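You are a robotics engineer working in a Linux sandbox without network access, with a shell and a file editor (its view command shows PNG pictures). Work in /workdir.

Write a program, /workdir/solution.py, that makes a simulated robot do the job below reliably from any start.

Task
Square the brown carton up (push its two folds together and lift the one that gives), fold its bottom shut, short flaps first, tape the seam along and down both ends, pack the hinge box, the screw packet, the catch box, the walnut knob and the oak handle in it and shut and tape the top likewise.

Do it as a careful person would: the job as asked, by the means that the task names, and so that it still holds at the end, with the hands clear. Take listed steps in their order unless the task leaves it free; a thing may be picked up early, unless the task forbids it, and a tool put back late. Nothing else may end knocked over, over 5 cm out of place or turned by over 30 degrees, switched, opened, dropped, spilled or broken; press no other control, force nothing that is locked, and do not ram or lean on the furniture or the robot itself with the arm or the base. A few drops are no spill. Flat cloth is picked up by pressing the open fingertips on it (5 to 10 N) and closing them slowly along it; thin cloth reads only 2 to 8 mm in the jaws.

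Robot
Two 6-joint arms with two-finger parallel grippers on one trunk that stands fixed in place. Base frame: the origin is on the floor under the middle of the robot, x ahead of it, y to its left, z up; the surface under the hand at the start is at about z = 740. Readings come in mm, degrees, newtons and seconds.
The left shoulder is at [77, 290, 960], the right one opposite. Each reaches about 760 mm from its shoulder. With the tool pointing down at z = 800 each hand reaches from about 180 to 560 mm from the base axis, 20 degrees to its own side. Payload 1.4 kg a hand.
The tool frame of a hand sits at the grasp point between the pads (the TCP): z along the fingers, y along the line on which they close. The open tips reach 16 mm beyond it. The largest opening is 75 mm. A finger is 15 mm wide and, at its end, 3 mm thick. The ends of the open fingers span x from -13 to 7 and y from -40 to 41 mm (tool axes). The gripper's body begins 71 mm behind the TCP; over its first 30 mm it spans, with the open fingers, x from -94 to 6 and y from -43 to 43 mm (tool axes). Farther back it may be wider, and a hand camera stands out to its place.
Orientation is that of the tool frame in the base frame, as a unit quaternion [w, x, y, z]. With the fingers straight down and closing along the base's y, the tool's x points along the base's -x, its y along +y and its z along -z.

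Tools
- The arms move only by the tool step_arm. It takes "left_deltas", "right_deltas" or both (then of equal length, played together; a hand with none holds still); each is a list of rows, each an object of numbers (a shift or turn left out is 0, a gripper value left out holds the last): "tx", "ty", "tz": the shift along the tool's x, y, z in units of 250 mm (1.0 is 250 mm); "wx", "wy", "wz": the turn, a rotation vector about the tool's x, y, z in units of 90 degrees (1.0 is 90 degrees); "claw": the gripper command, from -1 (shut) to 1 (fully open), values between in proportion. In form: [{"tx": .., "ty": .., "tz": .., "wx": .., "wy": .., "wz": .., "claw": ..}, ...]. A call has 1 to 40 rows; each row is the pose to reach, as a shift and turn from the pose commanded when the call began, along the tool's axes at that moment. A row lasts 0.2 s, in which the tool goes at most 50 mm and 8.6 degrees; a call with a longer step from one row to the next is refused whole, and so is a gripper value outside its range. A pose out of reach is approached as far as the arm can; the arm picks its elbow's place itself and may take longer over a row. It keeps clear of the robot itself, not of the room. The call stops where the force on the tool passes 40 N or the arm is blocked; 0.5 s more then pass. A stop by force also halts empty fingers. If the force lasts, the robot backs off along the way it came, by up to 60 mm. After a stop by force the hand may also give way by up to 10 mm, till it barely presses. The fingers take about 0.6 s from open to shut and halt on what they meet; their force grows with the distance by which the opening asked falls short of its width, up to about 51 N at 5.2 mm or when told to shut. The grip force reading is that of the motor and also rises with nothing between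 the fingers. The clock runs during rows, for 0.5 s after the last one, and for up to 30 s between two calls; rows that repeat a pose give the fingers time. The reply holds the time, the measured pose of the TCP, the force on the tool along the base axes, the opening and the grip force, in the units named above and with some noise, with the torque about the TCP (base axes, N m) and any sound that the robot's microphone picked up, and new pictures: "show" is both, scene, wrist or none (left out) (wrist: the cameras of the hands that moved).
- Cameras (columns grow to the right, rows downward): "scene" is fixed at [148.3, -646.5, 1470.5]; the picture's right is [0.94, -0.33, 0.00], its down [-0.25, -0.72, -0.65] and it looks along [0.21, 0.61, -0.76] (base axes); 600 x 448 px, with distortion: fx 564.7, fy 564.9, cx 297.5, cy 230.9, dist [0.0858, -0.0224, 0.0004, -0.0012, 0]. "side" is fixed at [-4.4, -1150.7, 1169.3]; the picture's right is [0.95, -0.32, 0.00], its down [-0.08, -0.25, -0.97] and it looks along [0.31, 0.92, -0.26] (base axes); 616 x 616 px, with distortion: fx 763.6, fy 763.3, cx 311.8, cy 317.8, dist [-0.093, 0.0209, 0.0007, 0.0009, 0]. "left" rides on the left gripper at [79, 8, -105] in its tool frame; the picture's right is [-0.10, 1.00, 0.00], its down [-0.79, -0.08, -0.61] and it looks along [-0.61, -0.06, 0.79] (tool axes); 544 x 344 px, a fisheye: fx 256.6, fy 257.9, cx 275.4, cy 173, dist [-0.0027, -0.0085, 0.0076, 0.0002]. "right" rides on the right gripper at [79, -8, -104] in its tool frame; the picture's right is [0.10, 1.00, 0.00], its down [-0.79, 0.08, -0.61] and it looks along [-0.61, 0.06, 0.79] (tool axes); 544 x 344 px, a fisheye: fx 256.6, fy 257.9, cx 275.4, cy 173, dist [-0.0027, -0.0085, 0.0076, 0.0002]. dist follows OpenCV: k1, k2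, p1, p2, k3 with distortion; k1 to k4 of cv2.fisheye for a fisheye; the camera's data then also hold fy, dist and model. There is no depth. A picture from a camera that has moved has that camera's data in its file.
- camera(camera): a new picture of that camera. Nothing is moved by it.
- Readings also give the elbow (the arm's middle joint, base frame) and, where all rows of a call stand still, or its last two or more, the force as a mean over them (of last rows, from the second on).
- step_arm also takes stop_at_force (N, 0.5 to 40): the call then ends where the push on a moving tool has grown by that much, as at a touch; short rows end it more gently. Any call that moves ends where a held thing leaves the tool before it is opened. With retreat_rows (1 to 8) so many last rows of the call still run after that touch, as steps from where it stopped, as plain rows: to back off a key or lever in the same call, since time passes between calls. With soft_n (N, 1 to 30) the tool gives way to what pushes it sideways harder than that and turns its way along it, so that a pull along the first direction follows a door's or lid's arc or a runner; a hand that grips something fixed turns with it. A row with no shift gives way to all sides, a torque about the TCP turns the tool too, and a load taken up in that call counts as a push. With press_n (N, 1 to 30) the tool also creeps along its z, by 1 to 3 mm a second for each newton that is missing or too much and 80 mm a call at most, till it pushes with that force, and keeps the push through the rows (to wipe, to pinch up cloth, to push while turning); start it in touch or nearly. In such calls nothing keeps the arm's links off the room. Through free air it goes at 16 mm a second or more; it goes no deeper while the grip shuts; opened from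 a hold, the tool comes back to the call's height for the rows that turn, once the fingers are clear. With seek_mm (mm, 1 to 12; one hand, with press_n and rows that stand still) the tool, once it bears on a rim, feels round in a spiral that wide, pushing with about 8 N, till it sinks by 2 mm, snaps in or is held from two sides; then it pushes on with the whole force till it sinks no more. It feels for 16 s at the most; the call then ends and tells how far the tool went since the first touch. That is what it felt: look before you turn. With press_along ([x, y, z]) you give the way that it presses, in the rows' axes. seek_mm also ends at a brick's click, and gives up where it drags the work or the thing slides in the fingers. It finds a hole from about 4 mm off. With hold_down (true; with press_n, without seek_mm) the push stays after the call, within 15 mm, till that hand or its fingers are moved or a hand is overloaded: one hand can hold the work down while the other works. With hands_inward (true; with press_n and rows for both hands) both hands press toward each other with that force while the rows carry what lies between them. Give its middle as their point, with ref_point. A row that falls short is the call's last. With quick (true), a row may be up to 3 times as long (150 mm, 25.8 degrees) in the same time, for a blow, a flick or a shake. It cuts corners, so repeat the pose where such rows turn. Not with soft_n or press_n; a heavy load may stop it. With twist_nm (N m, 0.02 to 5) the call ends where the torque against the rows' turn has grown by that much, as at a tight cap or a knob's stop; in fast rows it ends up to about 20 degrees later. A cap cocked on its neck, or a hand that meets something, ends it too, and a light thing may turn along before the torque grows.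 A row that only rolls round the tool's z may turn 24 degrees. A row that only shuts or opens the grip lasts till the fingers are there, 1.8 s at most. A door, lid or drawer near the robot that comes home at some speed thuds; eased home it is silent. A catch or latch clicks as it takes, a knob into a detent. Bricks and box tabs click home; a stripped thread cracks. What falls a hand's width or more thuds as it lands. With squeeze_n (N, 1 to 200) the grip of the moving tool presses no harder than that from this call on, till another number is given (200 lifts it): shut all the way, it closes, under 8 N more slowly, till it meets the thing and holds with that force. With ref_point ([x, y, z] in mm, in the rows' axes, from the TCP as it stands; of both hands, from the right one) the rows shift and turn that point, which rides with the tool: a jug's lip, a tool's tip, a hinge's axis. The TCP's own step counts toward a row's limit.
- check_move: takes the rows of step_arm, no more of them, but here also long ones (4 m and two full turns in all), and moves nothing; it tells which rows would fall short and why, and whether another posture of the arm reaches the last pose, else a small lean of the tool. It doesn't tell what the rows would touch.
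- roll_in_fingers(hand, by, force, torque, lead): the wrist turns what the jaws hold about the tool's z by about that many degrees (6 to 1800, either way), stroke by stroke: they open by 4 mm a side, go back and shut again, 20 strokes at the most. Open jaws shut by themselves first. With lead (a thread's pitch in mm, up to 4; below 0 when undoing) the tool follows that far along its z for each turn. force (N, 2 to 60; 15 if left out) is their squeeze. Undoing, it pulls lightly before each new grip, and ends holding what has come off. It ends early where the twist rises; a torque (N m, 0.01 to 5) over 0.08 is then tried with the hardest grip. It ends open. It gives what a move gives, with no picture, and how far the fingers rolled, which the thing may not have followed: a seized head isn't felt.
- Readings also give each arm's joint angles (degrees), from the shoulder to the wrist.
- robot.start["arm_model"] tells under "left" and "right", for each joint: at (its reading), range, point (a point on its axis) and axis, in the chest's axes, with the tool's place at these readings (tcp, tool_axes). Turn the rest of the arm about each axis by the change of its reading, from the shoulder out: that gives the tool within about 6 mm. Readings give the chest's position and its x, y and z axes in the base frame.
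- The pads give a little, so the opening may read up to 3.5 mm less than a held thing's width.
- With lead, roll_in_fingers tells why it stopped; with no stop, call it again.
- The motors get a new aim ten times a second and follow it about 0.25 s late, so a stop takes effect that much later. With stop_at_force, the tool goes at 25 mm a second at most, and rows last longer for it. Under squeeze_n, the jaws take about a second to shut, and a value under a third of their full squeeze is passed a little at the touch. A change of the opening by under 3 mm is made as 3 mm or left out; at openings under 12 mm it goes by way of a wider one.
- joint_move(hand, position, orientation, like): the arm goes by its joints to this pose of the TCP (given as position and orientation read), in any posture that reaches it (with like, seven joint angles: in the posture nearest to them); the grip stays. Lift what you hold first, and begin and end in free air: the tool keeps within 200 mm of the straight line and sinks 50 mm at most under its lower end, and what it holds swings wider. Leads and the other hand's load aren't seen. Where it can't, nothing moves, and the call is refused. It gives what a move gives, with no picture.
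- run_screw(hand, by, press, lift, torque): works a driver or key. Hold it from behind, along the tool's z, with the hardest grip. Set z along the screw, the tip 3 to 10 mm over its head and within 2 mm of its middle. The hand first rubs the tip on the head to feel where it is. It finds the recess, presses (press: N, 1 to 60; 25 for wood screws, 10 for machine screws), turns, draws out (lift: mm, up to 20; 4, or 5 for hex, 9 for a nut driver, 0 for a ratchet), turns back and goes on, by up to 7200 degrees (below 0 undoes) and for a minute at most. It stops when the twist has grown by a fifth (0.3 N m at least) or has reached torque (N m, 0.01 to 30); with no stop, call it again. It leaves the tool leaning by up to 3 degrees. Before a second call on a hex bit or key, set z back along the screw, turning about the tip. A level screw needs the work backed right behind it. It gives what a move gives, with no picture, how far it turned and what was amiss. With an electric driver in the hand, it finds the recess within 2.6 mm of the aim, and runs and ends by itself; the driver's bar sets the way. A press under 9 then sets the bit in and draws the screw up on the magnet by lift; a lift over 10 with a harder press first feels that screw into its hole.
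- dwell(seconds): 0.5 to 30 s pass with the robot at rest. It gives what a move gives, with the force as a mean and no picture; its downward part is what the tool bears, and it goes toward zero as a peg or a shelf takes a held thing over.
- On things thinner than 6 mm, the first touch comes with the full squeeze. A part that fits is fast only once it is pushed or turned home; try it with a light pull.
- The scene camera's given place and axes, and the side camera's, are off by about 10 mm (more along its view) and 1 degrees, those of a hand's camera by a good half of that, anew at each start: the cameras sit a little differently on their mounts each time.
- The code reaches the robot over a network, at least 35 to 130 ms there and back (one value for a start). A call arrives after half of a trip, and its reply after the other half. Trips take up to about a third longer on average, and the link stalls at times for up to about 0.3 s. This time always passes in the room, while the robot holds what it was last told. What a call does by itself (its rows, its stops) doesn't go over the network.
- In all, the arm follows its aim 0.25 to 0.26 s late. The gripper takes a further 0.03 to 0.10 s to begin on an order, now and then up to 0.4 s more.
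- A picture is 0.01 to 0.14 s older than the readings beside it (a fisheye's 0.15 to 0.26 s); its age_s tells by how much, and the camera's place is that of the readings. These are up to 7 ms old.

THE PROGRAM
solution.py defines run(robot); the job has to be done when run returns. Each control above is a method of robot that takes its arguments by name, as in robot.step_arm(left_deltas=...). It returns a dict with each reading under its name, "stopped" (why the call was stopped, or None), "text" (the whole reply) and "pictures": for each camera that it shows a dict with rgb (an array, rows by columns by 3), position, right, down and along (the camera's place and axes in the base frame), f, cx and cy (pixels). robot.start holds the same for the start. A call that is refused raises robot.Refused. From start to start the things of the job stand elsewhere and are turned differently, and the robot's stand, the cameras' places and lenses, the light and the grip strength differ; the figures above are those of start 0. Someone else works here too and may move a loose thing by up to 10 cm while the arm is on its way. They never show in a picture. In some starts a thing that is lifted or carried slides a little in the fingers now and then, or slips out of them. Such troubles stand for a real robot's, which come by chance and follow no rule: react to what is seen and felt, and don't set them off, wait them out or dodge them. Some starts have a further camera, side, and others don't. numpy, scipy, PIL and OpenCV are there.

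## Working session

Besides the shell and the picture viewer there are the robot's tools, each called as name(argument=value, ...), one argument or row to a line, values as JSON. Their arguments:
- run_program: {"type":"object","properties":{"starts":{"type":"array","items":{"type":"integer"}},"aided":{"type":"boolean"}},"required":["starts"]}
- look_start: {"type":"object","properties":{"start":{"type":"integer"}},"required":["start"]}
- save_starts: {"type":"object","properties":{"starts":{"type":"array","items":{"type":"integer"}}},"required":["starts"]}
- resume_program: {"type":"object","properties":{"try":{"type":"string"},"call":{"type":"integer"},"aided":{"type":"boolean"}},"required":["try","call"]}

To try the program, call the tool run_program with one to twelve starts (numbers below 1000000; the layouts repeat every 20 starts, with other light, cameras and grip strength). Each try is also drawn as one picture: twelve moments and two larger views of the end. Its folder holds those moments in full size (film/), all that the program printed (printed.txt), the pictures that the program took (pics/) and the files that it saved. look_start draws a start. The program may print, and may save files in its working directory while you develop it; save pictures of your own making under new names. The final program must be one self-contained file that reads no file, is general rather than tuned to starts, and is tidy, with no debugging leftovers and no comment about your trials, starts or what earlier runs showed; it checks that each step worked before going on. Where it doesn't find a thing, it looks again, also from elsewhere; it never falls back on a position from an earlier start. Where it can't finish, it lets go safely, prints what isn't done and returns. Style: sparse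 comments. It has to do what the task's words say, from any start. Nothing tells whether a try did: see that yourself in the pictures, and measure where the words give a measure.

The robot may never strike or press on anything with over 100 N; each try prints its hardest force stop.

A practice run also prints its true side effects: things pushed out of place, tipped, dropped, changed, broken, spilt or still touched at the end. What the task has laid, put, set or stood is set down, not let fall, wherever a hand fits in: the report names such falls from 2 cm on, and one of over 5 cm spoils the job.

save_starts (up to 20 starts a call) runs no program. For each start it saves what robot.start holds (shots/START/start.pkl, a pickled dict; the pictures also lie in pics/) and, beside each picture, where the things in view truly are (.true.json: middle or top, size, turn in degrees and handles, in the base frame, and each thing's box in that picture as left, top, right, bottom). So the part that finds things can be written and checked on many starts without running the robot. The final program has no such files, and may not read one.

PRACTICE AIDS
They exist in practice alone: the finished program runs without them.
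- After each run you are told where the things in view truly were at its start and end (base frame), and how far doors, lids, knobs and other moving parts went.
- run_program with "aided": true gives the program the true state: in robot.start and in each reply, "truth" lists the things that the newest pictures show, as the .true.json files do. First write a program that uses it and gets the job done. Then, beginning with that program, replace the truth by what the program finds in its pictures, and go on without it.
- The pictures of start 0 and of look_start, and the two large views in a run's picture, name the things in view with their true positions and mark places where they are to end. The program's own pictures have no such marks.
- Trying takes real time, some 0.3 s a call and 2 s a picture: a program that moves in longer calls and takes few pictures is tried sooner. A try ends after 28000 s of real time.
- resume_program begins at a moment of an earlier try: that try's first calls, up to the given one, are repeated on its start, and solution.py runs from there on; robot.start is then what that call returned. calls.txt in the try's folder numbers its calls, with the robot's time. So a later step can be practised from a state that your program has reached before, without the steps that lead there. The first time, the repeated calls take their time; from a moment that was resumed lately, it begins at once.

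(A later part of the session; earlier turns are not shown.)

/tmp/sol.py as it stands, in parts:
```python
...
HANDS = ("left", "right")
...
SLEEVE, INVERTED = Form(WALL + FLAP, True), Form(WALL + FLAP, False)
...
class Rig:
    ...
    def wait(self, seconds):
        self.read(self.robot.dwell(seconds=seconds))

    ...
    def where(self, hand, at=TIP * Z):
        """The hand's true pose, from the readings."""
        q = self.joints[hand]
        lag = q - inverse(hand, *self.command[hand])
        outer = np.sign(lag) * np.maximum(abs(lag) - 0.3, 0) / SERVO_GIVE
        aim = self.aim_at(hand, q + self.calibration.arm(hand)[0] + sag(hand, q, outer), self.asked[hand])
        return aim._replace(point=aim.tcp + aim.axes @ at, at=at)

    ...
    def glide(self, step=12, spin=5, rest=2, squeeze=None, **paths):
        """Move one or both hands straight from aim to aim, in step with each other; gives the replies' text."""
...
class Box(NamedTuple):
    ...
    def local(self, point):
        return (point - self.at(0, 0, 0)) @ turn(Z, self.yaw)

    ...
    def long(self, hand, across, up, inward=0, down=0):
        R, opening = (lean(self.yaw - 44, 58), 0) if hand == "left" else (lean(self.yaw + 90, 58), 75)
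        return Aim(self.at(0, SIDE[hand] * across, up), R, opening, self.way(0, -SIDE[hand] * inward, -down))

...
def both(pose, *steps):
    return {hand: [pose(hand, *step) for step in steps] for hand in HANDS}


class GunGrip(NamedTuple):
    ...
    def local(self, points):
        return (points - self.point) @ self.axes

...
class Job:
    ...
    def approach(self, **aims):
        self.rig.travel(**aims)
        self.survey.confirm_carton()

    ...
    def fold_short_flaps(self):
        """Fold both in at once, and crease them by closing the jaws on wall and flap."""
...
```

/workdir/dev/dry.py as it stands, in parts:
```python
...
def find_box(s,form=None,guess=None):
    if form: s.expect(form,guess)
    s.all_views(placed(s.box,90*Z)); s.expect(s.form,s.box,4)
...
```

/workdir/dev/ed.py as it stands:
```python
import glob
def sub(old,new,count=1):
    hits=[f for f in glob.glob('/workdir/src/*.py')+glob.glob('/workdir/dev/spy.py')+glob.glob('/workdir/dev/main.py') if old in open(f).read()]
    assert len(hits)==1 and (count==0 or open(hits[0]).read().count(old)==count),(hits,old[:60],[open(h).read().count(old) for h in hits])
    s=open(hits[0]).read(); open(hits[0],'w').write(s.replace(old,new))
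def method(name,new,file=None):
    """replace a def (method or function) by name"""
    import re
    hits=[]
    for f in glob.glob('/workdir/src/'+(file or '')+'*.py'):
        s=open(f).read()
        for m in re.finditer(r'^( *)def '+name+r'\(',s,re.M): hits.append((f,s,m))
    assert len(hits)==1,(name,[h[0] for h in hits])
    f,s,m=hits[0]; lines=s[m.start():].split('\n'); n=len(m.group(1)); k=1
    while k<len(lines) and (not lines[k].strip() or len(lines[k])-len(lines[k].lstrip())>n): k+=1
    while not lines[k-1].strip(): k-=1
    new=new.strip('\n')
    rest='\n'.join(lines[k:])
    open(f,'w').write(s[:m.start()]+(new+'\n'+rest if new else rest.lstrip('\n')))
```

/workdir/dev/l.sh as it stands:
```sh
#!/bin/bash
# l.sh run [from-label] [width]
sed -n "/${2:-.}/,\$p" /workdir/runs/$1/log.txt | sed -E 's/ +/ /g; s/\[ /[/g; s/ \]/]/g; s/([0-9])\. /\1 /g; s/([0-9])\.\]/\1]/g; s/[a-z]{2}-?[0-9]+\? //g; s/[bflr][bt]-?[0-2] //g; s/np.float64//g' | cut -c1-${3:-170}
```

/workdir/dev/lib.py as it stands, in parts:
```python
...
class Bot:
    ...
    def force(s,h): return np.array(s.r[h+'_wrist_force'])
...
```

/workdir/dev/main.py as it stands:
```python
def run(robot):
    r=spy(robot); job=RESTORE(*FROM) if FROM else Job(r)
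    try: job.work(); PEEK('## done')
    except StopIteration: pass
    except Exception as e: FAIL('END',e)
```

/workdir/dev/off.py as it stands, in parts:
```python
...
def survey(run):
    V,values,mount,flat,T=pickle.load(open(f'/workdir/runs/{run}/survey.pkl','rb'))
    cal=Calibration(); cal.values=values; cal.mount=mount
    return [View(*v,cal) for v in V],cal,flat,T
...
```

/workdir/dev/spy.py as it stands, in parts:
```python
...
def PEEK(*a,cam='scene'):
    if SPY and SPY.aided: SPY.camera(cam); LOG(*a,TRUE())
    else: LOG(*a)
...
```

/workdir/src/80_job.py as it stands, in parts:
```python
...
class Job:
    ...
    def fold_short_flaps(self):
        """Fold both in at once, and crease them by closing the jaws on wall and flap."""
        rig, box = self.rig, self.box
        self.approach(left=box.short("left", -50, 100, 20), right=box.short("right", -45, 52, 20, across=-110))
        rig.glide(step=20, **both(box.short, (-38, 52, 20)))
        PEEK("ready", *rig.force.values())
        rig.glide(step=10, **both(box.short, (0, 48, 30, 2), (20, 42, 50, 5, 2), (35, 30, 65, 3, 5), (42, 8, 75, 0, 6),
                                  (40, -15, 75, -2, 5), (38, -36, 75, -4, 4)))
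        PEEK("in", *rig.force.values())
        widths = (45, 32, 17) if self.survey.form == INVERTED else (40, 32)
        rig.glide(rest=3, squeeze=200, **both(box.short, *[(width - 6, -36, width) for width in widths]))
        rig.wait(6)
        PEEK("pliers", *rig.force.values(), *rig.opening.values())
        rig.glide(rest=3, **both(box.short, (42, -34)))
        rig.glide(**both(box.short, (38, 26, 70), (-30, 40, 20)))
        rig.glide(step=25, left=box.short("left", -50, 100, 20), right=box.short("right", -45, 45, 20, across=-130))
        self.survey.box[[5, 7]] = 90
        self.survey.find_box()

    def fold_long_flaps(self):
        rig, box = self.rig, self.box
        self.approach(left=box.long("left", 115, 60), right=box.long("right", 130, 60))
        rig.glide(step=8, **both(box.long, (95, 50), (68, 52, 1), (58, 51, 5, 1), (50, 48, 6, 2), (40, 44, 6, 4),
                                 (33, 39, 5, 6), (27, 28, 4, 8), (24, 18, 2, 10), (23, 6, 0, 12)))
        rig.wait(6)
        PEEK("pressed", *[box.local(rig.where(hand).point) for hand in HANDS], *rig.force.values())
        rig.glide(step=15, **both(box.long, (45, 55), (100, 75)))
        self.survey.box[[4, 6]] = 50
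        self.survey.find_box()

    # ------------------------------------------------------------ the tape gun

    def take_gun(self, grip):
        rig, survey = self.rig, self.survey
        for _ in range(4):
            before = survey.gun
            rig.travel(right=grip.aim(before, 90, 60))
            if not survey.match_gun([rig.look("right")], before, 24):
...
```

run_program(
  starts=[11,12,15,16,17,18,29,25],
  aided=true,
)

```text
start 11: the program ran to its end; ended at 843 s after 486 calls; force stops 1, the hardest at 40 N; side effects: none; picture: runs/073_start11/film.png
truly, at the start (base frame, mm): brown carton middle [404.0, -106.0, 742.0], turned -79.0 degrees; hinge box middle [568.0, 172.0, 761.0], turned -55.0 degrees; brown carton inside top [363.0, -114.0, 808.0], turned -79.0 degrees; screw packet middle [500.0, 107.0, 763.0], turned -44.0 degrees; catch box middle [434.0, 186.0, 759.0], turned -51.0 degrees; walnut knob middle [498.0, 257.0, 765.0], turned -139.0 degrees; oak handle middle [406.0, 290.0, 760.0], turned -133.0 degrees; brown carton left bottom flap middle [323.0, -91.0, 748.0], turned to 0.0 degrees (shut 90.0, open 0.0); brown carton front bottom flap middle [325.0, -121.0, 742.0], turned to 0.0 degrees (shut 90.0, open 0.0); brown carton back bottom flap middle [350.0, -249.0, 750.0], turned to 0.0 degrees (shut 90.0, open 0.0); brown carton left wall middle [399.0, -76.0, 748.0], turned to 2.0 degrees (shut 90.0, open 0.0); brown carton back wall middle [430.0, -233.0, 750.0], turned to 178.0 degrees (shut 90.0, open 0.0); brown carton right bottom flap middle [359.0, -278.0, 744.0], turned to -0.0 degrees (shut 90.0, open 0.0); brown carton right wall middle [435.0, -263.0, 744.0], turned to 2.0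 degrees (shut 90.0, open 0.0); brown carton left top flap middle [475.0, -61.0, 748.0], turned to 0.0 degrees (shut 90.0, open 0.0); brown carton front top flap middle [484.0, -90.0, 742.0], turned to 0.0 degrees (shut 90.0, open 0.0)
truly, at the end (base frame, mm): hinge box middle [568.0, 172.0, 761.0], turned -55.0 degrees; brown carton inside top [339.0, -72.0, 808.0], turned -127.0 degrees; screw packet middle [500.0, 107.0, 763.0], turned -44.0 degrees; catch box middle [434.0, 186.0, 759.0], turned -51.0 degrees; walnut knob middle [498.0, 257.0, 765.0], turned -139.0 degrees; oak handle middle [406.0, 290.0, 760.0], turned -133.0 degrees; brown carton back top flap middle [375.0, -229.0, 824.0], turned to 0.1 degrees (shut 90.0, open 0.0); brown carton right top flap middle [346.0, -262.0, 781.0], turned to 0.0 degrees (shut 90.0, open 0.0); brown carton back wall middle [310.0, -181.0, 824.0], turned to 143.0 degrees (shut 90.0, open 0.0); brown carton back bottom flap middle [245.0, -132.0, 824.0], turned to 0.1 degrees (shut 90.0, open 0.0); brown carton right wall middle [284.0, -216.0, 781.0], turned to 37.0 degrees (shut 90.0, open 0.0); brown carton front top flap middle [437.0, -146.0, 742.0], turned to 0.8 degrees (shut 90.0, open 0.0); brown carton left top flap middle [461.0, -108.0, 784.0], turned to 0.0 degrees (shut 90.0, open 0.0); brown carton right bottom flap middle [222.0, -170.0, 781.0], turned to -0.1 degrees (shut 90.0, open 0.0); brown carton left wall middle [399.0, -62.0, 784.0], turned to 37.0 degrees (shut 90.0, open 0.0); brown carton left bottom flap middle [337.0, -16.0, 784.0], turned to 0.0 degrees (shut 90.0, open 0.0)
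truly, parts that move: brown carton left bottom flap turns from 90 (shut) to 0 (open) degrees: 0 at the start, 0 to 0 on the way, 0 at the end; brown carton front bottom flap turns from 90 (shut) to 0 (open) degrees: 0 at the start, 0 to 0.2 on the way, 0.2 at the end; brown carton back bottom flap turns from 90 (shut) to 0 (open) degrees: 0 at the start, 0 to 0.1 on the way, 0.1 at the end; brown carton left wall turns from 90 (shut) to 0 (open) degrees: 2 at the start, 2 to 78.2 on the way, 37 at the end; brown carton back wall turns from 90 (shut) to 0 (open) degrees: 178 at the start, 101.8 to 178 on the way, 143 at the end; brown carton right bottom flap turns from 90 (shut) to 0 (open) degrees: -0 at the start, -0.1 to -0 on the way, -0.1 at the end; brown carton right wall turns from 90 (shut) to 0 (open) degrees: 2 at the start, 2 to 78.2 on the way, 37 at the end; brown carton left top flap turns from 90 (shut) to 0 (open) degrees: 0 at the start, 0 to 0 on the way, 0 at the end
FAILED 91 square the carton a move ended early: stopped in row 12 (right hand): the forc
FAILED 120 find the carton again the flat carton was not found
FAILED 146 find the carton again the flat carton was not found
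FAILED 172 find the carton again the flat carton was not found
FAILED 198 find the carton again the flat carton was not found
FAILED 224 find the carton again the flat carton was not found
FAILED 250 find the carton again the flat carton was not found
FAILED 276 find the carton again the flat carton was not found
FAILED 302 find the carton again the flat carton was not found
FAILED 328 find the carton again the flat carton was not found
FAILED 354 find the carton again the flat carton was not found
FAILED 380 find the carton again the flat carton was not found
FAILED 406 find the carton again the flat carton was not found
FAILED 432 find the carton again the flat carton was not found
FAILED 458 find the carton again the flat carton was not found
FAILED 484 find the carton again the flat carton was not found
FAILED 485 END could not find the carton again

start 12: the program ran to its end; ended at 1065 s after 457 calls; force stops 0; side effects: none; picture: runs/073_start12/film.png
truly, at the start (base frame, mm): brown carton middle [394.0, -131.0, 742.0], turned -107.0 degrees; hinge box middle [438.0, 201.0, 761.0], turned 162.0 degrees; brown carton inside top [354.0, -119.0, 808.0], turned -107.0 degrees; screw packet middle [453.0, 294.0, 763.0], turned 173.0 degrees; catch box middle [553.0, 270.0, 759.0], turned 166.0 degrees; walnut knob middle [545.0, 175.0, 765.0], turned 78.0 degrees; oak handle middle [638.0, 204.0, 760.0], turned 84.0 degrees; brown carton back wall middle [357.0, -255.0, 750.0], turned to 178.0 degrees (shut 90.0, open 0.0); brown carton left wall middle [403.0, -102.0, 748.0], turned to 2.0 degrees (shut 90.0, open 0.0); brown carton front bottom flap middle [316.0, -108.0, 742.0], turned to 0.0 degrees (shut 90.0, open 0.0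); brown carton back bottom flap middle [279.0, -232.0, 750.0], turned to 0.0 degrees (shut 90.0, open 0.0); brown carton left bottom flap middle [329.0, -80.0, 748.0], turned to 0.0 degrees (shut 90.0, open 0.0); brown carton right wall middle [349.0, -285.0, 744.0], turned to 2.0 degrees (shut 90.0, open 0.0); brown carton front top flap middle [472.0, -154.0, 742.0], turned to 0.0 degrees (shut 90.0, open 0.0); brown carton left top flap middle [477.0, -124.0, 748.0], turned to 0.0 degrees (shut 90.0, open 0.0); brown carton back top flap middle [435.0, -279.0, 750.0], turned to 0.0 degrees (shut 90.0, open 0.0)
truly, at the end (base frame, mm): brown carton middle [464.0, -45.0, 790.0], turned -43.0 degrees; hinge box middle [415.0, -108.0, 780.0], turned -133.0 degrees; brown carton inside top [419.0, -94.0, 748.0], turned -43.0 degrees; screw packet middle [454.0, -166.0, 762.0], turned -132.0 degrees; catch box middle [411.0, -127.0, 755.0], turned -130.0 degrees; walnut knob middle [353.0, -58.0, 764.0], turned 138.0 degrees; oak handle middle [395.0, -98.0, 756.0], turned -131.0 degrees; fittings board middle [535.0, 227.0, 744.0], turned 78.0 degrees; brown carton left top flap middle [375.0, -51.0, 834.0], turned to 90.1 degrees (shut 90.0, open 0.0); brown carton left wall middle [349.0, -30.0, 790.0], turned to 87.6 degrees (shut 90.0, open 0.0); blue tape gun middle [449.0, -481.0, 769.0], turned 16.0 degrees; brown carton front top flap middle [441.0, -69.0, 838.0], turned to 90.4 degrees (shut 90.0, open 0.0); brown carton left bottom flap middle [375.0, -51.0, 746.0], turned to 90.2 degrees (shut 90.0, open 0.0); brown carton back top flap middle [399.0, -122.0, 838.0], turned to 90.3 degrees (shut 90.0, open 0.0); brown carton front bottom flap middle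 [441.0, -69.0, 742.0], turned to 90.2 degrees (shut 90.0, open 0.0); brown carton back wall middle [377.0, -146.0, 790.0], turned to 92.4 degrees (shut 90.0, open 0.0)
truly, parts that move: brown carton back wall turns from 90 (shut) to 0 (open) degrees: 178 at the start, 45 to 178 on the way, 92.4 at the end; brown carton left wall turns from 90 (shut) to 0 (open) degrees: 2 at the start, 2 to 135 on the way, 87.6 at the end; brown carton front bottom flap turns from 90 (shut) to 0 (open) degrees: 0 at the start, -1.5 to 90.7 on the way, 90.2 at the end; brown carton back bottom flap turns from 90 (shut) to 0 (open) degrees: 0 at the start, -27.3 to 90.6 on the way, 90.2 at the end; brown carton left bottom flap turns from 90 (shut) to 0 (open) degrees: 0 at the start, 0 to 165.4 on the way, 90.2 at the end; brown carton right wall turns from 90 (shut) to 0 (open) degrees: 2 at the start, 2 to 135 on the way, 87.6 at the end; brown carton front top flap turns from 90 (shut) to 0 (open) degrees: 0 at the start, -20.3 to 90.4 on the way, 90.4 at the end; brown carton left top flap turns from 90 (shut) to 0 (open) degrees: 0 at the start, -2 to 145.5 on the way, 90.1 at the end
FAILED 282 pack the oak handle the oak handle is not under the hand

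start 15: the program ran to its end; ended at 1136 s after 517 calls; force stops 0; side effects: none; picture: runs/073_start15/film.png
truly, at the start (base frame, mm): brown carton middle [399.0, -125.0, 742.0], turned -77.0 degrees; hinge box middle [341.0, 148.0, 761.0], turned 166.0 degrees; brown carton inside top [358.0, -135.0, 808.0], turned -77.0 degrees; screw packet middle [350.0, 242.0, 763.0], turned 177.0 degrees; catch box middle [451.0, 225.0, 759.0], turned 170.0 degrees; walnut knob middle [450.0, 130.0, 765.0], turned 82.0 degrees; oak handle middle [541.0, 166.0, 760.0], turned 88.0 degrees; fittings board middle [437.0, 181.0, 744.0], turned 82.0 degrees; brown carton left bottom flap middle [317.0, -113.0, 748.0], turned to 0.0 degrees (shut 90.0, open 0.0); brown carton front bottom flap middle [320.0, -144.0, 742.0], turned to 0.0 degrees (shut 90.0, open 0.0); brown carton left wall middle [392.0, -96.0, 748.0], turned to 2.0 degrees (shut 90.0, open 0.0); brown carton back bottom flap middle [349.0, -270.0, 750.0], turned to 0.0 degrees (shut 90.0, open 0.0); brown carton left top flap middle [467.0, -78.0, 748.0], turned to 0.0 degrees (shut 90.0, open 0.0); brown carton back wall middle [429.0, -251.0, 750.0], turned to 178.0 degrees (shut 90.0, open 0.0); brown carton front top flap middle [478.0, -106.0, 742.0], turned to 0.0 degrees (shut 90.0, open 0.0); brown carton right bottom flap middle [360.0, -298.0, 744.0], turned to -0.0 degrees (shut 90.0, open 0.0)
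truly, at the end (base frame, mm): brown carton middle [537.0, -77.0, 790.0], turned -49.0 degrees; hinge box middle [450.0, -111.0, 768.0], turned -137.0 degrees; brown carton inside top [486.0, -121.0, 748.0], turned -49.0 degrees; screw packet middle [514.0, -193.0, 762.0], turned -141.0 degrees; catch box middle [461.0, -141.0, 760.0], turned -137.0 degrees; walnut knob middle [421.0, -81.0, 764.0], turned 143.0 degrees; oak handle middle [487.0, -152.0, 756.0], turned -138.0 degrees; brown carton back top flap middle [440.0, -169.0, 871.0], turned to 1.5 degrees (shut 90.0, open 0.0); brown carton front top flap middle [517.0, -95.0, 858.0], turned to 53.1 degrees (shut 90.0, open 0.0); brown carton right top flap middle [529.0, -172.0, 837.0], turned to 85.1 degrees (shut 90.0, open 0.0); brown carton left top flap middle [447.0, -74.0, 835.0], turned to 88.4 degrees (shut 90.0, open 0.0); brown carton back wall middle [440.0, -169.0, 790.0], turned to 92.4 degrees (shut 90.0, open 0.0); brown carton left wall middle [424.0, -50.0, 790.0], turned to 87.6 degrees (shut 90.0, open 0.0); brown carton right wall middle [552.0, -196.0, 790.0], turned to 87.6 degrees (shut 90.0, open 0.0); brown carton back bottom flap middle [465.0, -147.0, 742.0], turned to 90.0 degrees (shut 90.0, open 0.0); brown carton right bottom flap middle [529.0, -172.0, 745.0], turned to 89.7 degrees (shut 90.0, open 0.0)
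truly, parts that move: brown carton left bottom flap turns from 90 (shut) to 0 (open) degrees: 0 at the start, 0 to 165.7 on the way, 89.7 at the end; brown carton front bottom flap turns from 90 (shut) to 0 (open) degrees: 0 at the start, -1.5 to 90.7 on the way, 90 at the end; brown carton left wall turns from 90 (shut) to 0 (open) degrees: 2 at the start, 2 to 135 on the way, 87.6 at the end; brown carton back bottom flap turns from 90 (shut) to 0 (open) degrees: 0 at the start, -23.9 to 90.7 on the way, 90 at the end; brown carton left top flap turns from 90 (shut) to 0 (open) degrees: 0 at the start, -4.1 to 145.7 on the way, 88.4 at the end; brown carton back wall turns from 90 (shut) to 0 (open) degrees: 178 at the start, 45 to 178 on the way, 92.4 at the end; brown carton front top flap turns from 90 (shut) to 0 (open) degrees: 0 at the start, -16.9 to 90.6 on the way, 53.1 at the end; brown carton right bottom flap turns from 90 (shut) to 0 (open) degrees: -0 at the start, -0 to 166.9 on the way, 89.7 at the end
FAILED 516 END could not make room at the top

start 16: the program ran to its end; ended at 1280 s after 564 calls; force stops 0; side effects: none; picture: runs/073_start16/film.png
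truly, at the start (base frame, mm): brown carton middle [290.0, -52.0, 742.0], turned -91.0 degrees; hinge box middle [481.0, 255.0, 761.0], turned -10.0 degrees; brown carton inside top [248.0, -51.0, 808.0], turned -91.0 degrees; screw packet middle [478.0, 161.0, 763.0], turned 1.0 degrees; catch box middle [376.0, 171.0, 759.0], turned -6.0 degrees; walnut knob middle [371.0, 266.0, 765.0], turned -94.0 degrees; oak handle middle [283.0, 225.0, 760.0], turned -88.0 degrees; fittings board middle [387.0, 216.0, 744.0], turned -94.0 degrees; brown carton left wall middle [291.0, -22.0, 748.0], turned to 2.0 degrees (shut 90.0, open 0.0); brown carton left bottom flap middle [214.0, -20.0, 748.0], turned to 0.0 degrees (shut 90.0, open 0.0); brown carton front bottom flap middle [209.0, -50.0, 742.0], turned to 0.0 degrees (shut 90.0, open 0.0); brown carton back wall middle [288.0, -182.0, 750.0], turned to 178.0 degrees (shut 90.0, open 0.0); brown carton back bottom flap middle [207.0, -180.0, 750.0], turned to 0.0 degrees (shut 90.0, open 0.0); brown carton left top flap middle [368.0, -23.0, 748.0], turned to 0.0 degrees (shut 90.0, open 0.0); brown carton front top flap middle [372.0, -53.0, 742.0], turned to 0.0 degrees (shut 90.0, open 0.0); brown carton right wall middle [288.0, -212.0, 744.0], turned to 2.0 degrees (shut 90.0, open 0.0)
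truly, at the end (base frame, mm): brown carton middle [483.0, -60.0, 790.0], turned -45.0 degrees; hinge box middle [406.0, -94.0, 760.0], turned 50.0 degrees; brown carton inside top [435.0, -107.0, 748.0], turned -45.0 degrees; screw packet middle [463.0, -177.0, 762.0], turned 43.0 degrees; catch box middle [431.0, -150.0, 762.0], turned 47.0 degrees; walnut knob middle [367.0, -73.0, 764.0], turned -50.0 degrees; oak handle middle [422.0, -121.0, 752.0], turned 39.0 degrees; brown carton back top flap middle [392.0, -157.0, 871.0], turned to 1.3 degrees (shut 90.0, open 0.0); brown carton front top flap middle [464.0, -78.0, 858.0], turned to 52.2 degrees (shut 90.0, open 0.0); brown carton right top flap middle [481.0, -155.0, 837.0], turned to 85.0 degrees (shut 90.0, open 0.0); brown carton left top flap middle [393.0, -63.0, 835.0], turned to 88.4 degrees (shut 90.0, open 0.0); brown carton back wall middle [392.0, -158.0, 790.0], turned to 92.3 degrees (shut 90.0, open 0.0); brown carton right wall middle [506.0, -177.0, 790.0], turned to 87.7 degrees (shut 90.0, open 0.0); brown carton left wall middle [369.0, -40.0, 790.0], turned to 87.7 degrees (shut 90.0, open 0.0); brown carton back bottom flap middle [415.0, -134.0, 742.0], turned to 90.0 degrees (shut 90.0, open 0.0); brown carton right bottom flap middle [481.0, -155.0, 745.0], turned to 89.7 degrees (shut 90.0, open 0.0)
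truly, parts that move: brown carton left wall turns from 90 (shut) to 0 (open) degrees: 2 at the start, 2 to 135 on the way, 87.7 at the end; brown carton left bottom flap turns from 90 (shut) to 0 (open) degrees: 0 at the start, 0 to 165.8 on the way, 89.6 at the end; brown carton front bottom flap turns from 90 (shut) to 0 (open) degrees: 0 at the start, 0 to 90.7 on the way, 90 at the end; brown carton back wall turns from 90 (shut) to 0 (open) degrees: 178 at the start, 45 to 178 on the way, 92.3 at the end; brown carton back bottom flap turns from 90 (shut) to 0 (open) degrees: 0 at the start, -10.5 to 90.7 on the way, 90 at the end; brown carton left top flap turns from 90 (shut) to 0 (open) degrees: 0 at the start, -1.9 to 145.6 on the way, 88.4 at the end; brown carton front top flap turns from 90 (shut) to 0 (open) degrees: 0 at the start, -10.8 to 90.4 on the way, 52.2 at the end; brown carton right wall turns from 90 (shut) to 0 (open) degrees: 2 at the start, 2 to 135 on the way, 87.7 at the end
FAILED 245 turn the top up what the left hand held slipped out
FAILED 563 END could not fold the long top flaps

start 17: the program ran to its end; ended at 1061 s after 454 calls; force stops 0; side effects: none; picture: runs/073_start17/film.png
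truly, at the start (base frame, mm): brown carton middle [422.0, -147.0, 742.0], turned -100.0 degrees; hinge box middle [694.0, 85.0, 761.0], turned -89.0 degrees; brown carton inside top [380.0, -140.0, 808.0], turned -100.0 degrees; screw packet middle [601.0, 69.0, 763.0], turned -78.0 degrees; catch box middle [591.0, 172.0, 759.0], turned -85.0 degrees; walnut knob middle [683.0, 195.0, 765.0], turned -173.0 degrees; oak handle middle [625.0, 274.0, 760.0], turned -167.0 degrees; brown carton left bottom flap middle [350.0, -104.0, 748.0], turned to 0.0 degrees (shut 90.0, open 0.0); brown carton front bottom flap middle [341.0, -133.0, 742.0], turned to 0.0 degrees (shut 90.0, open 0.0); brown carton left wall middle [427.0, -118.0, 748.0], turned to 2.0 degrees (shut 90.0, open 0.0); brown carton back bottom flap middle [319.0, -261.0, 750.0], turned to 0.0 degrees (shut 90.0, open 0.0); brown carton right bottom flap middle [317.0, -291.0, 744.0], turned to -0.0 degrees (shut 90.0, open 0.0); brown carton back wall middle [399.0, -275.0, 750.0], turned to 178.0 degrees (shut 90.0, open 0.0); brown carton left top flap middle [503.0, -131.0, 748.0], turned to 0.0 degrees (shut 90.0, open 0.0); brown carton front top flap middle [502.0, -161.0, 742.0], turned to 0.0 degrees (shut 90.0, open 0.0); brown carton right wall middle [394.0, -305.0, 744.0], turned to 2.0 degrees (shut 90.0, open 0.0)
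truly, at the end (base frame, mm): brown carton middle [459.0, -55.0, 790.0], turned -44.0 degrees; hinge box middle [724.0, 82.0, 761.0], turned -96.0 degrees; brown carton inside top [413.0, -103.0, 748.0], turned -44.0 degrees; screw packet middle [443.0, -180.0, 766.0], turned 42.0 degrees; catch box middle [414.0, -131.0, 764.0], turned 45.0 degrees; fittings board middle [639.0, 169.0, 744.0], turned -173.0 degrees; brown carton front top flap middle [459.0, -55.0, 871.0], turned to 0.3 degrees (shut 90.0, open 0.0); blue tape gun middle [384.0, -491.0, 769.0], turned 21.0 degrees; brown carton left top flap middle [345.0, -38.0, 867.0], turned to -1.5 degrees (shut 90.0, open 0.0); brown carton right top flap middle [486.0, -172.0, 867.0], turned to 0.0 degrees (shut 90.0, open 0.0); brown carton front bottom flap middle [436.0, -79.0, 742.0], turned to 90.5 degrees (shut 90.0, open 0.0); brown carton left wall middle [345.0, -39.0, 790.0], turned to 87.0 degrees (shut 90.0, open 0.0); brown carton left bottom flap middle [370.0, -60.0, 749.0], turned to 96.6 degrees (shut 90.0, open 0.0); brown carton right wall middle [486.0, -172.0, 790.0], turned to 87.0 degrees (shut 90.0, open 0.0); brown carton right bottom flap middle [461.0, -151.0, 749.0], turned to 96.3 degrees (shut 90.0, open 0.0); brown carton back top flap middle [371.0, -157.0, 871.0], turned to -1.5 degrees (shut 90.0, open 0.0)
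truly, parts that move: brown carton left bottom flap turns from 90 (shut) to 0 (open) degrees: 0 at the start, 0 to 165.8 on the way, 96.6 at the end; brown carton front bottom flap turns from 90 (shut) to 0 (open) degrees: 0 at the start, -1.4 to 90.7 on the way, 90.5 at the end; brown carton left wall turns from 90 (shut) to 0 (open) degrees: 2 at the start, 2 to 135 on the way, 87 at the end; brown carton back bottom flap turns from 90 (shut) to 0 (open) degrees: 0 at the start, -18.6 to 90.7 on the way, 90.5 at the end; brown carton right bottom flap turns from 90 (shut) to 0 (open) degrees: -0 at the start, -0 to 167.3 on the way, 96.3 at the end; brown carton back wall turns from 90 (shut) to 0 (open) degrees: 178 at the start, 45 to 178 on the way, 93 at the end; brown carton left top flap turns from 90 (shut) to 0 (open) degrees: 0 at the start, -1.5 to 4.5 on the way, -1.5 at the end; brown carton front top flap turns from 90 (shut) to 0 (open) degrees: 0 at the start, -10.4 to 10.7 on the way, 0.3 at the end
FAILED 241 turn the top up a move ended early: out of reach
FAILED 352 pack the hinge box the hinge box is not between the fingers
FAILED 372 pack the hinge box a pose is out of the left arm's reach
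FAILED 393 pack the hinge box a pose is out of the left arm's reach
FAILED 414 pack the hinge box a pose is out of the left arm's reach
FAILED 435 pack the hinge box a pose is out of the left arm's reach
FAILED 453 END could not pack the hinge box

start 18: the program ran to its end; ended at 535 s after 259 calls; force stops 0; side effects: none; picture: runs/073_start18/film.png
truly, at the start (base frame, mm): hinge box middle [442.0, 192.0, 761.0], turned 162.0 degrees; brown carton inside top [432.0, -149.0, 808.0], turned -87.0 degrees; screw packet middle [457.0, 285.0, 763.0], turned 173.0 degrees; catch box middle [557.0, 261.0, 759.0], turned 166.0 degrees; walnut knob middle [549.0, 167.0, 765.0], turned 78.0 degrees; oak handle middle [642.0, 196.0, 760.0], turned 84.0 degrees; brown carton left bottom flap middle [395.0, -121.0, 748.0], turned to 0.0 degrees (shut 90.0, open 0.0); brown carton front bottom flap middle [392.0, -151.0, 742.0], turned to 0.0 degrees (shut 90.0, open 0.0); brown carton left wall middle [472.0, -117.0, 748.0], turned to 2.0 degrees (shut 90.0, open 0.0); brown carton back bottom flap middle [399.0, -281.0, 750.0], turned to 0.0 degrees (shut 90.0, open 0.0); fittings board middle [540.0, 218.0, 744.0], turned 78.0 degrees; brown carton right bottom flap middle [404.0, -310.0, 744.0], turned to -0.0 degrees (shut 90.0, open 0.0); brown carton back wall middle [480.0, -276.0, 750.0], turned to 178.0 degrees (shut 90.0, open 0.0); brown carton left top flap middle [549.0, -113.0, 748.0], turned to 0.0 degrees (shut 90.0, open 0.0); brown carton right wall middle [482.0, -307.0, 744.0], turned to 2.0 degrees (shut 90.0, open 0.0); brown carton front top flap middle [555.0, -143.0, 742.0], turned to 0.0 degrees (shut 90.0, open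 0.0)
truly, at the end (base frame, mm): brown carton middle [326.0, -212.0, 854.0], turned -46.0 degrees; hinge box middle [442.0, 192.0, 761.0], turned 162.0 degrees; brown carton inside top [374.0, -166.0, 896.0], turned -46.0 degrees; screw packet middle [457.0, 285.0, 763.0], turned 173.0 degrees; catch box middle [557.0, 261.0, 759.0], turned 166.0 degrees; walnut knob middle [549.0, 167.0, 765.0], turned 78.0 degrees; oak handle middle [642.0, 196.0, 760.0], turned 84.0 degrees; brown carton front bottom flap middle [345.0, -194.0, 922.0], turned to 53.6 degrees (shut 90.0, open 0.0); brown carton back bottom flap middle [408.0, -143.0, 922.0], turned to 53.6 degrees (shut 90.0, open 0.0); brown carton right bottom flap middle [424.0, -215.0, 885.0], turned to 113.3 degrees (shut 90.0, open 0.0); brown carton left bottom flap middle [329.0, -122.0, 885.0], turned to 113.3 degrees (shut 90.0, open 0.0); brown carton left wall middle [309.0, -98.0, 854.0], turned to 86.8 degrees (shut 90.0, open 0.0); brown carton right wall middle [444.0, -238.0, 854.0], turned to 86.8 degrees (shut 90.0, open 0.0); brown carton back wall middle [427.0, -124.0, 854.0], turned to 93.2 degrees (shut 90.0, open 0.0); brown carton front top flap middle [326.0, -212.0, 773.0], turned to 0.7 degrees (shut 90.0, open 0.0); brown carton left top flap middle [309.0, -98.0, 777.0], turned to -0.9 degrees (shut 90.0, open 0.0)
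truly, parts that move: brown carton left bottom flap turns from 90 (shut) to 0 (open) degrees: 0 at the start, 0 to 166.9 on the way, 113.3 at the end; brown carton front bottom flap turns from 90 (shut) to 0 (open) degrees: 0 at the start, -1.4 to 91.1 on the way, 53.6 at the end; brown carton left wall turns from 90 (shut) to 0 (open) degrees: 2 at the start, 2 to 117.7 on the way, 86.8 at the end; brown carton back bottom flap turns from 90 (shut) to 0 (open) degrees: 0 at the start, -22.1 to 91.1 on the way, 53.6 at the end; brown carton right bottom flap turns from 90 (shut) to 0 (open) degrees: -0 at the start, -0 to 166.9 on the way, 113.3 at the end; brown carton back wall turns from 90 (shut) to 0 (open) degrees: 178 at the start, 62.3 to 178 on the way, 93.2 at the end; brown carton left top flap turns from 90 (shut) to 0 (open) degrees: 0 at the start, -1.1 to 0.9 on the way, -0.9 at the end; brown carton right wall turns from 90 (shut) to 0 (open) degrees: 2 at the start, 2 to 117.7 on the way, 86.8 at the end
FAILED 92 square the carton a pose is out of the left arm's reach
FAILED 190 tape the bottom what the right hand held slipped out
FAILED 210 turn the tape gun a pose is out of the right arm's reach
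FAILED 222 turn the tape gun a pose is out of the right arm's reach
FAILED 234 turn the tape gun a pose is out of the right arm's reach
FAILED 246 turn the tape gun a pose is out of the right arm's reach
FAILED 258 END could not turn the tape gun

start 29: the program ran to its end; ended at 1305 s after 586 calls; force stops 1, the hardest at 41 N; side effects: none; picture: runs/073_start29/film.png
truly, at the start (base frame, mm): brown carton middle [334.0, -55.0, 742.0], turned -65.0 degrees; hinge box middle [580.0, 366.0, 761.0], turned -11.0 degrees; brown carton inside top [296.0, -73.0, 808.0], turned -65.0 degrees; screw packet middle [576.0, 272.0, 763.0], turned 0.0 degrees; catch box middle [474.0, 283.0, 759.0], turned -7.0 degrees; walnut knob middle [470.0, 377.0, 765.0], turned -95.0 degrees; oak handle middle [381.0, 337.0, 760.0], turned -89.0 degrees; brown carton left wall middle [322.0, -28.0, 748.0], turned to 2.0 degrees (shut 90.0, open 0.0); brown carton left bottom flap middle [251.0, -61.0, 748.0], turned to 0.0 degrees (shut 90.0, open 0.0); brown carton front bottom flap middle [261.0, -89.0, 742.0], turned to 0.0 degrees (shut 90.0, open 0.0); brown carton left top flap middle [392.0, 5.0, 748.0], turned to 0.0 degrees (shut 90.0, open 0.0); brown carton front top flap middle [408.0, -21.0, 742.0], turned to 0.0 degrees (shut 90.0, open 0.0); brown carton back wall middle [389.0, -173.0, 750.0], turned to 178.0 degrees (shut 90.0, open 0.0); brown carton back bottom flap middle [316.0, -207.0, 750.0], turned to 0.0 degrees (shut 90.0, open 0.0); brown carton back top flap middle [463.0, -138.0, 750.0], turned to 0.0 degrees (shut 90.0, open 0.0); brown carton right wall middle [402.0, -200.0, 744.0], turned to 2.0 degrees (shut 90.0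, open 0.0)
truly, at the end (base frame, mm): brown carton middle [470.0, -75.0, 790.0], turned -53.0 degrees; hinge box middle [406.0, -127.0, 781.0], turned 38.0 degrees; brown carton inside top [417.0, -116.0, 748.0], turned -53.0 degrees; screw packet middle [434.0, -190.0, 762.0], turned 35.0 degrees; catch box middle [402.0, -150.0, 756.0], turned 38.0 degrees; walnut knob middle [355.0, -81.0, 764.0], turned -68.0 degrees; oak handle middle [391.0, -114.0, 756.0], turned -138.0 degrees; brown carton back top flap middle [368.0, -159.0, 871.0], turned to 2.9 degrees (shut 90.0, open 0.0); brown carton front top flap middle [449.0, -91.0, 858.0], turned to 52.8 degrees (shut 90.0, open 0.0); brown carton right top flap middle [456.0, -169.0, 837.0], turned to 85.3 degrees (shut 90.0, open 0.0); brown carton left top flap middle [380.0, -66.0, 835.0], turned to 88.2 degrees (shut 90.0, open 0.0); brown carton back wall middle [366.0, -160.0, 790.0], turned to 92.1 degrees (shut 90.0, open 0.0); brown carton right wall middle [477.0, -195.0, 790.0], turned to 87.9 degrees (shut 90.0, open 0.0); brown carton left wall middle [360.0, -40.0, 790.0], turned to 87.9 degrees (shut 90.0, open 0.0); brown carton back bottom flap middle [393.0, -140.0, 742.0], turned to 90.0 degrees (shut 90.0, open 0.0); brown carton right bottom flap middle [456.0, -169.0, 745.0], turned to 89.6 degrees (shut 90.0, open 0.0)
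truly, parts that move: brown carton left wall turns from 90 (shut) to 0 (open) degrees: 2 at the start, 2 to 135 on the way, 87.9 at the end; brown carton left bottom flap turns from 90 (shut) to 0 (open) degrees: 0 at the start, 0 to 167.6 on the way, 89.8 at the end; brown carton front bottom flap turns from 90 (shut) to 0 (open) degrees: 0 at the start, -1.5 to 90.7 on the way, 90 at the end; brown carton left top flap turns from 90 (shut) to 0 (open) degrees: 0 at the start, -3.3 to 142.6 on the way, 88.2 at the end; brown carton front top flap turns from 90 (shut) to 0 (open) degrees: 0 at the start, -19.3 to 90.4 on the way, 52.8 at the end; brown carton back wall turns from 90 (shut) to 0 (open) degrees: 178 at the start, 45 to 178 on the way, 92.1 at the end; brown carton back bottom flap turns from 90 (shut) to 0 (open) degrees: 0 at the start, -11.1 to 90.5 on the way, 90 at the end; brown carton back top flap turns from 90 (shut) to 0 (open) degrees: 0 at the start, -1.5 to 3.6 on the way, 2.9 at the end
FAILED 94 square the carton a move ended early: stopped in row 6 (left hand): the force 
FAILED 292 pack the screw packet the screw packet is not under the hand
FAILED 585 END could not make room at the top

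start 25: the program ran to its end; ended at 1354 s after 641 calls; force stops 0; side effects: none; picture: runs/073_start25/film.png
truly, at the start (base frame, mm): brown carton middle [418.0, -114.0, 742.0], turned -79.0 degrees; hinge box middle [352.0, 194.0, 761.0], turned -130.0 degrees; brown carton inside top [377.0, -123.0, 808.0], turned -79.0 degrees; screw packet middle [272.0, 243.0, 763.0], turned -119.0 degrees; catch box middle [332.0, 327.0, 759.0], turned -126.0 degrees; walnut knob middle [416.0, 284.0, 765.0], turned 146.0 degrees; oak handle middle [425.0, 381.0, 760.0], turned 152.0 degrees; brown carton left bottom flap middle [336.0, -100.0, 748.0], turned to 0.0 degrees (shut 90.0, open 0.0); brown carton front bottom flap middle [339.0, -130.0, 742.0], turned to 0.0 degrees (shut 90.0, open 0.0); brown carton left wall middle [412.0, -85.0, 748.0], turned to 2.0 degrees (shut 90.0, open 0.0); fittings board middle [365.0, 295.0, 744.0], turned 146.0 degrees; brown carton left top flap middle [488.0, -69.0, 748.0], turned to 0.0 degrees (shut 90.0, open 0.0); brown carton back bottom flap middle [364.0, -258.0, 750.0], turned to 0.0 degrees (shut 90.0, open 0.0); brown carton front top flap middle [498.0, -98.0, 742.0], turned to 0.0 degrees (shut 90.0, open 0.0); brown carton back wall middle [444.0, -242.0, 750.0], turned to 178.0 degrees (shut 90.0, open 0.0); brown carton right bottom flap middle [374.0, -287.0, 744.0], turned to -0.0 degrees (shut 90.0, open 0.0)
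truly, at the end (base frame, mm): brown carton middle [341.0, -204.0, 854.0], turned -45.0 degrees; hinge box middle [352.0, 194.0, 761.0], turned -130.0 degrees; brown carton inside top [388.0, -157.0, 896.0], turned -45.0 degrees; screw packet middle [272.0, 243.0, 763.0], turned -119.0 degrees; catch box middle [332.0, 327.0, 759.0], turned -126.0 degrees; walnut knob middle [416.0, 284.0, 765.0], turned 146.0 degrees; oak handle middle [425.0, 381.0, 760.0], turned 152.0 degrees; brown carton front bottom flap middle [364.0, -180.0, 902.0], turned to 90.6 degrees (shut 90.0, open 0.0); brown carton left bottom flap middle [344.0, -114.0, 893.0], turned to 99.3 degrees (shut 90.0, open 0.0); brown carton back bottom flap middle [417.0, -138.0, 902.0], turned to 90.7 degrees (shut 90.0, open 0.0); brown carton right bottom flap middle [437.0, -204.0, 892.0], turned to 100.8 degrees (shut 90.0, open 0.0); brown carton left wall middle [323.0, -90.0, 854.0], turned to 87.1 degrees (shut 90.0, open 0.0); brown carton back wall middle [440.0, -114.0, 854.0], turned to 92.9 degrees (shut 90.0, open 0.0); brown carton right wall middle [459.0, -228.0, 854.0], turned to 87.1 degrees (shut 90.0, open 0.0); brown carton front top flap middle [341.0, -203.0, 773.0], turned to 1.2 degrees (shut 90.0, open 0.0); brown carton left top flap middle [323.0, -90.0, 777.0], turned to 1.1 degrees (shut 90.0, open 0.0)
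truly, parts that move: brown carton left bottom flap turns from 90 (shut) to 0 (open) degrees: 0 at the start, 0 to 166.4 on the way, 99.3 at the end; brown carton front bottom flap turns from 90 (shut) to 0 (open) degrees: 0 at the start, -1.3 to 90.7 on the way, 90.6 at the end; brown carton left wall turns from 90 (shut) to 0 (open) degrees: 2 at the start, 2 to 135 on the way, 87.1 at the end; brown carton left top flap turns from 90 (shut) to 0 (open) degrees: 0 at the start, 0 to 3.3 on the way, 1.1 at the end; brown carton back bottom flap turns from 90 (shut) to 0 (open) degrees: 0 at the start, -14.4 to 90.8 on the way, 90.7 at the end; brown carton front top flap turns from 90 (shut) to 0 (open) degrees: 0 at the start, -1.2 to 1.6 on the way, 1.2 at the end; brown carton back wall turns from 90 (shut) to 0 (open) degrees: 178 at the start, 45 to 178 on the way, 92.9 at the end; brown carton right bottom flap turns from 90 (shut) to 0 (open) degrees: -0 at the start, -0 to 168.3 on the way, 100.8 at the end
FAILED 348 check the bottom tape the carton does not rest as it should
FAILED 360 find the carton again the carton was not found
FAILED 372 find the carton again the carton was not found
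FAILED 384 find the carton again the carton was not found
FAILED 396 find the carton again the carton was not found
FAILED 408 find the carton again the carton was not found
FAILED 420 find the carton again the carton was not found
FAILED 432 find the carton again the carton was not found
FAILED 444 find the carton again the carton was not found
FAILED 566 tape the bottom what the right hand held slipped out
FAILED 590 turn the tape gun a pose is out of the right arm's reach
FAILED 602 turn the tape gun a pose is out of the right arm's reach
FAILED 615 turn the tape gun a pose is out of the right arm's reach
FAILED 628 turn the tape gun a pose is out of the right arm's reach
FAILED 640 END could not turn the tape gun
```

```bash
cd /workdir && for r in 073_start12 073_start16 071_start34; do dev/l.sh $r "## fold the short top" 190 | grep -v "still there\|room to\| ready\| in \[\|  >" | head -6; done; dev/l.sh 073_start15 "## fold the long top" 190 | head -4
```

```text
367 ## fold the short top flaps 1514
379 pliers [0.5 -0.3 -0.6] [0.2 -0.5 0.5] 34.30 30.40 | C[464, -45, 790] y-43 t90 bb90 lb90 rb92 lt146 rt144 lw87 rw87 
387 box [415.3 -100.7 -43.1 2.4 1.5 90 -15.2 90] 0.95 | [421 -96] -42.9 | C[464, -45, 790] y-43 t90 fb90 lb90 ft-10 lt88 rt86 lw87 rw87 
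387 ## fold the long top flaps 1576
395 pressed [-3.4 20.3 4.3] [-1 -24.3 5.8] [-2 0.8 12.9] [-0.3 -0.4 14.4] | C[464, -45, 790] y-43 t90 bb90 fb90 lb90 bt90 ft90 lt90 rt90 lw88 
401 box [414.7 -100.3 -42.3 0.8 53.2 90 53 90] 0.83 | [420 -96] -42.9 | C[464, -45, 790] y-43 t90 bb90 rb90 bt52 ft53 lt88 rt88 lw88 rw88 
393 ## fold the short top flaps 1565
405 pliers [1.2 -0.9 -3.6] [-2.9 -1.1 0.3] 33.30 32.40 | C[466, -21, 790] y-46 t90 bb90 lb90 rb90 lt146 rt140 lw87 rw87 
413 box [413.4 -62.8 -45.7 1.8 -0.3 90 -8.3 90] 0.96 | [419.5 -69] -46.5 | C[466, -21, 790] y-46 t90 bb90 lb90 ft-6 lt87 rt81 lw87 rw87 
413 ## fold the long top flaps 1630
421 pressed [-9.9 22.6 -2.5] [-9.7 -68.4 -38] [-0.5 1.3 11.5] [-0.9 -0.1 -0.4] | C[488, -4, 790] y-46 t90 bb90 fb90 lb90 ft90 lt90 rt90 lw88 
427 box [436.9 -41.5 -45.7 0.9 1.3 90 50.9 90] 0.96 | [442.5 -49.5] -46.7 | C[489, -2, 790] y-47 t90 bb90 rb90 ft52 lt88 rt85 lw88 rw88 
370 ## fold the short top flaps 1186
382 pliers [0.1 -0.1 -3.5] [-3.9 -0.2 0.1] 35.90 32.20 | C[466, -19, 790] y-43 t90 bb90 fb90 lb90 rb90 lt143 rt145 lw87 rw87 
390 box [421.2 -66.4 -43 2 -0.9 90 -10.5 90] 0.89 | [423 -70] -42.9 | C[466, -19, 790] y-43 t90 bb90 lb90 ft-6 lt86 rt86 lw87 rw87 
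390 ## fold the long top flaps 1242
398 pressed [3.1 25.2 3.5] [-1.3 -19.6 8.6] [-0.9 -1.1 12] [0.3 -0.5 14.1] | C[467, -19, 790] y-43 t90 bb90 fb90 lb90 rb90 bt90 ft90 lt90 rt90 lw88 rw88 
404 box [422.2 -64.7 -41.6 0.1 47.8 90 54.8 90] 0.86 | [423 -70] -42.9 | C[467, -19, 790] y-43 t90 bb90 lb90 rb90 bt53 ft52 lt88 rt88 lw88 rw88 
374 ## fold the long top flaps 1502
379 still there 0.52 0.52
382 pressed [-15.6 17 -0.6] [-9.8 -64.7 -32.6] [-2.7 3.7 15.5] [-1.4 -1.1 0.5] | C[481, -8, 790] y-46 t90 bb90 fb90 lb90 ft90 lt90 rt90 lw88 
388 box [439.5 -55.1 -47.9 0.8 0.3 90 52.6 90] 0.89 | [441.5 -53.5] -48.3 | C[490, -7, 790] y-48 t90 bb90 rb90 ft52 lt88 rt85 lw88 rw88 
```

```bash
cd /workdir && cat > /tmp/e.py <<'EOF'
from ed import *
method('fold_long_flaps','''
    def fold_long_flaps(self):
        """Both at once, so that the box stays put; one that is folded already is held flat for the other."""
        rig, box = self.rig, self.box
        folded = {"left": self.survey.box[6] > 33, "right": self.survey.box[4] > 33}
        paths = both(box.long, (95, 50), (68, 52, 1), (58, 51, 5, 1), (50, 48, 6, 2), (40, 44, 6, 4), (33, 39, 5, 6),
                     (27, 28, 4, 8), (24, 18, 2, 10), (23, 6, 0, 12))
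        self.approach(left=box.long("left", 115, 60), right=box.long("right", 130, 60))
        for first in sorted(set(folded.values()), reverse=True):
            rig.glide(step=8, **{hand: paths[hand] for hand in HANDS if folded[hand] == first})
        rig.wait(6)
        PEEK("pressed", *[box.local(rig.where(hand).point) for hand in HANDS], *rig.force.values())
        rig.glide(step=15, **both(box.long, (45, 55), (100, 75)))
        self.survey.box[[4, 6]] = 50
        self.survey.find_box()
        if max(self.survey.box[4::2]) < 33:
            self.fold_short_flaps()
''')
sub('''        widths = (45, 32, 17) if self.survey.form == INVERTED else (40, 32)
        rig.glide(rest=3, squeeze=200, **both(box.short, *[(width - 6, -36, width) for width in widths]))
''','''        closest, squeeze = ((11, -36, 17), 200) if self.survey.form == INVERTED else ((21, -36, 24), 24)
        rig.glide(rest=3, squeeze=squeeze, **both(box.short, (39, -36, 45), (26, -36, 32), closest))
''')
EOF
dev/py /tmp/e.py; dev/l.sh 073_start17 "## turn the top up" 170 | grep -v "still there\|room to\|lower\| box \[\|^[0-9]* |" | cut -d'|' -f1,2 | head -34
```

```text
228 ## turn the top up 949
228 workplace Box(x=430, y=-100, yaw=-44, rim=99) 20.42
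228 pinch (55, 35, -20) 19.68
236 pinched 12.00 [-2 -2.9 5] | C[393, -118, 875] y-69 t180 fb91 lb98 ft-10 lw87 rw87 
238 hang 3.00 [0 -0.1 -0.9] | C[431, -85, 827] y-45 t102 fb91 lb98 ft-8 lw87 rw87 
240 down 3.30 [-2.8 3.3 13] | C[468, -61, 789] y-45 t79 fb91 lb98 rb98 ft11 lw87 rw87 
241 > left hand out of reach, approached as far as the arm can: row 1 (row 1: the arm can't take that pose from this posture; short by 0.0 mm and 4.0 degrees)
241 FAILED turn the top up a move ended early: out of reach [('upend', 1538), ('release', 741), ('grip', 736), ('glide', 682), ('play', 695)]
242 failed [[0.3, 0.6, 0.7], [-0.02, 0.04, 0.05], [0.8, -0.9, 1.4], [0.04, -0.01, 0.01]] | C[467, -65, 790] y-45 t90 fb91 lb98 rb98 lw87 rw87 
242 ## find the carton again 1009
254 identify [(Form(rim=99, lying=True), array([439.3, -89.4, -46.3, 2.5, 16.1, -15.4, 1.1, 18.4]), (0.553921568627451)), (Form(rim=99, lying=False), array([418.9, -118.6
254 ## pack the screw packet 1051
255 grasp screw packet [278.3 36 0] 32.11
257 close [599 65.3 103.3 6.7] 0.97 1.00 | [601, 69, 763] -78 t0
257 grasp screw packet [283.3 36 0] 26.78
259 held 39.30 [1.3 0.5 0]
278 ## pack the walnut knob 1158
279 grasp walnut knob [-9.9 36 0] 30.82
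281 close [683 192.1 4.2 1.2] 0.52 0.63 | [683, 195, 765] -173 t0
281 grasp walnut knob [-9.8 36 0] 28.66
283 held 36.90 [-0.5 1 0.9]
301 ## pack the oak handle 1241
302 grasp oak handle [11.4 20 0] 30.27
304 close [624.5 268.6 9.4 4.9] 0.52 0.64 | [625, 274, 760] -167 t0
304 grasp oak handle [9.4 20 0] 28.64
306 held 17.70 [2.8 0.1 3.1]
324 ## pack the catch box 1331
327 close [588.7 165.9 95.5 4.4] 0.98 1.00 | [591, 172, 759] -85 t0
329 held 31.20 [2.6 -0.6 1.9]
347 ## pack the hinge box 1406
350 close [691.7 83.1 90.9 4.9] 0.99 1.00 | [694, 85, 761] -89 t0
352 held 0.00 [2.2 -1 5]
352 FAILED pack the hinge box the hinge box is not between the fingers [('pack', 1773), ('pick', 1757)]
353 failed [[2.2, -1.0, 5.0], [0.01, 0.02, -0.01], [1.1, -0.7, 0.7], [0.02, 0.0, -0.05]] | C[459, -55, 790] y-44 t90 bb90 fb90 lb97 rb96 lw87 rw87 
```

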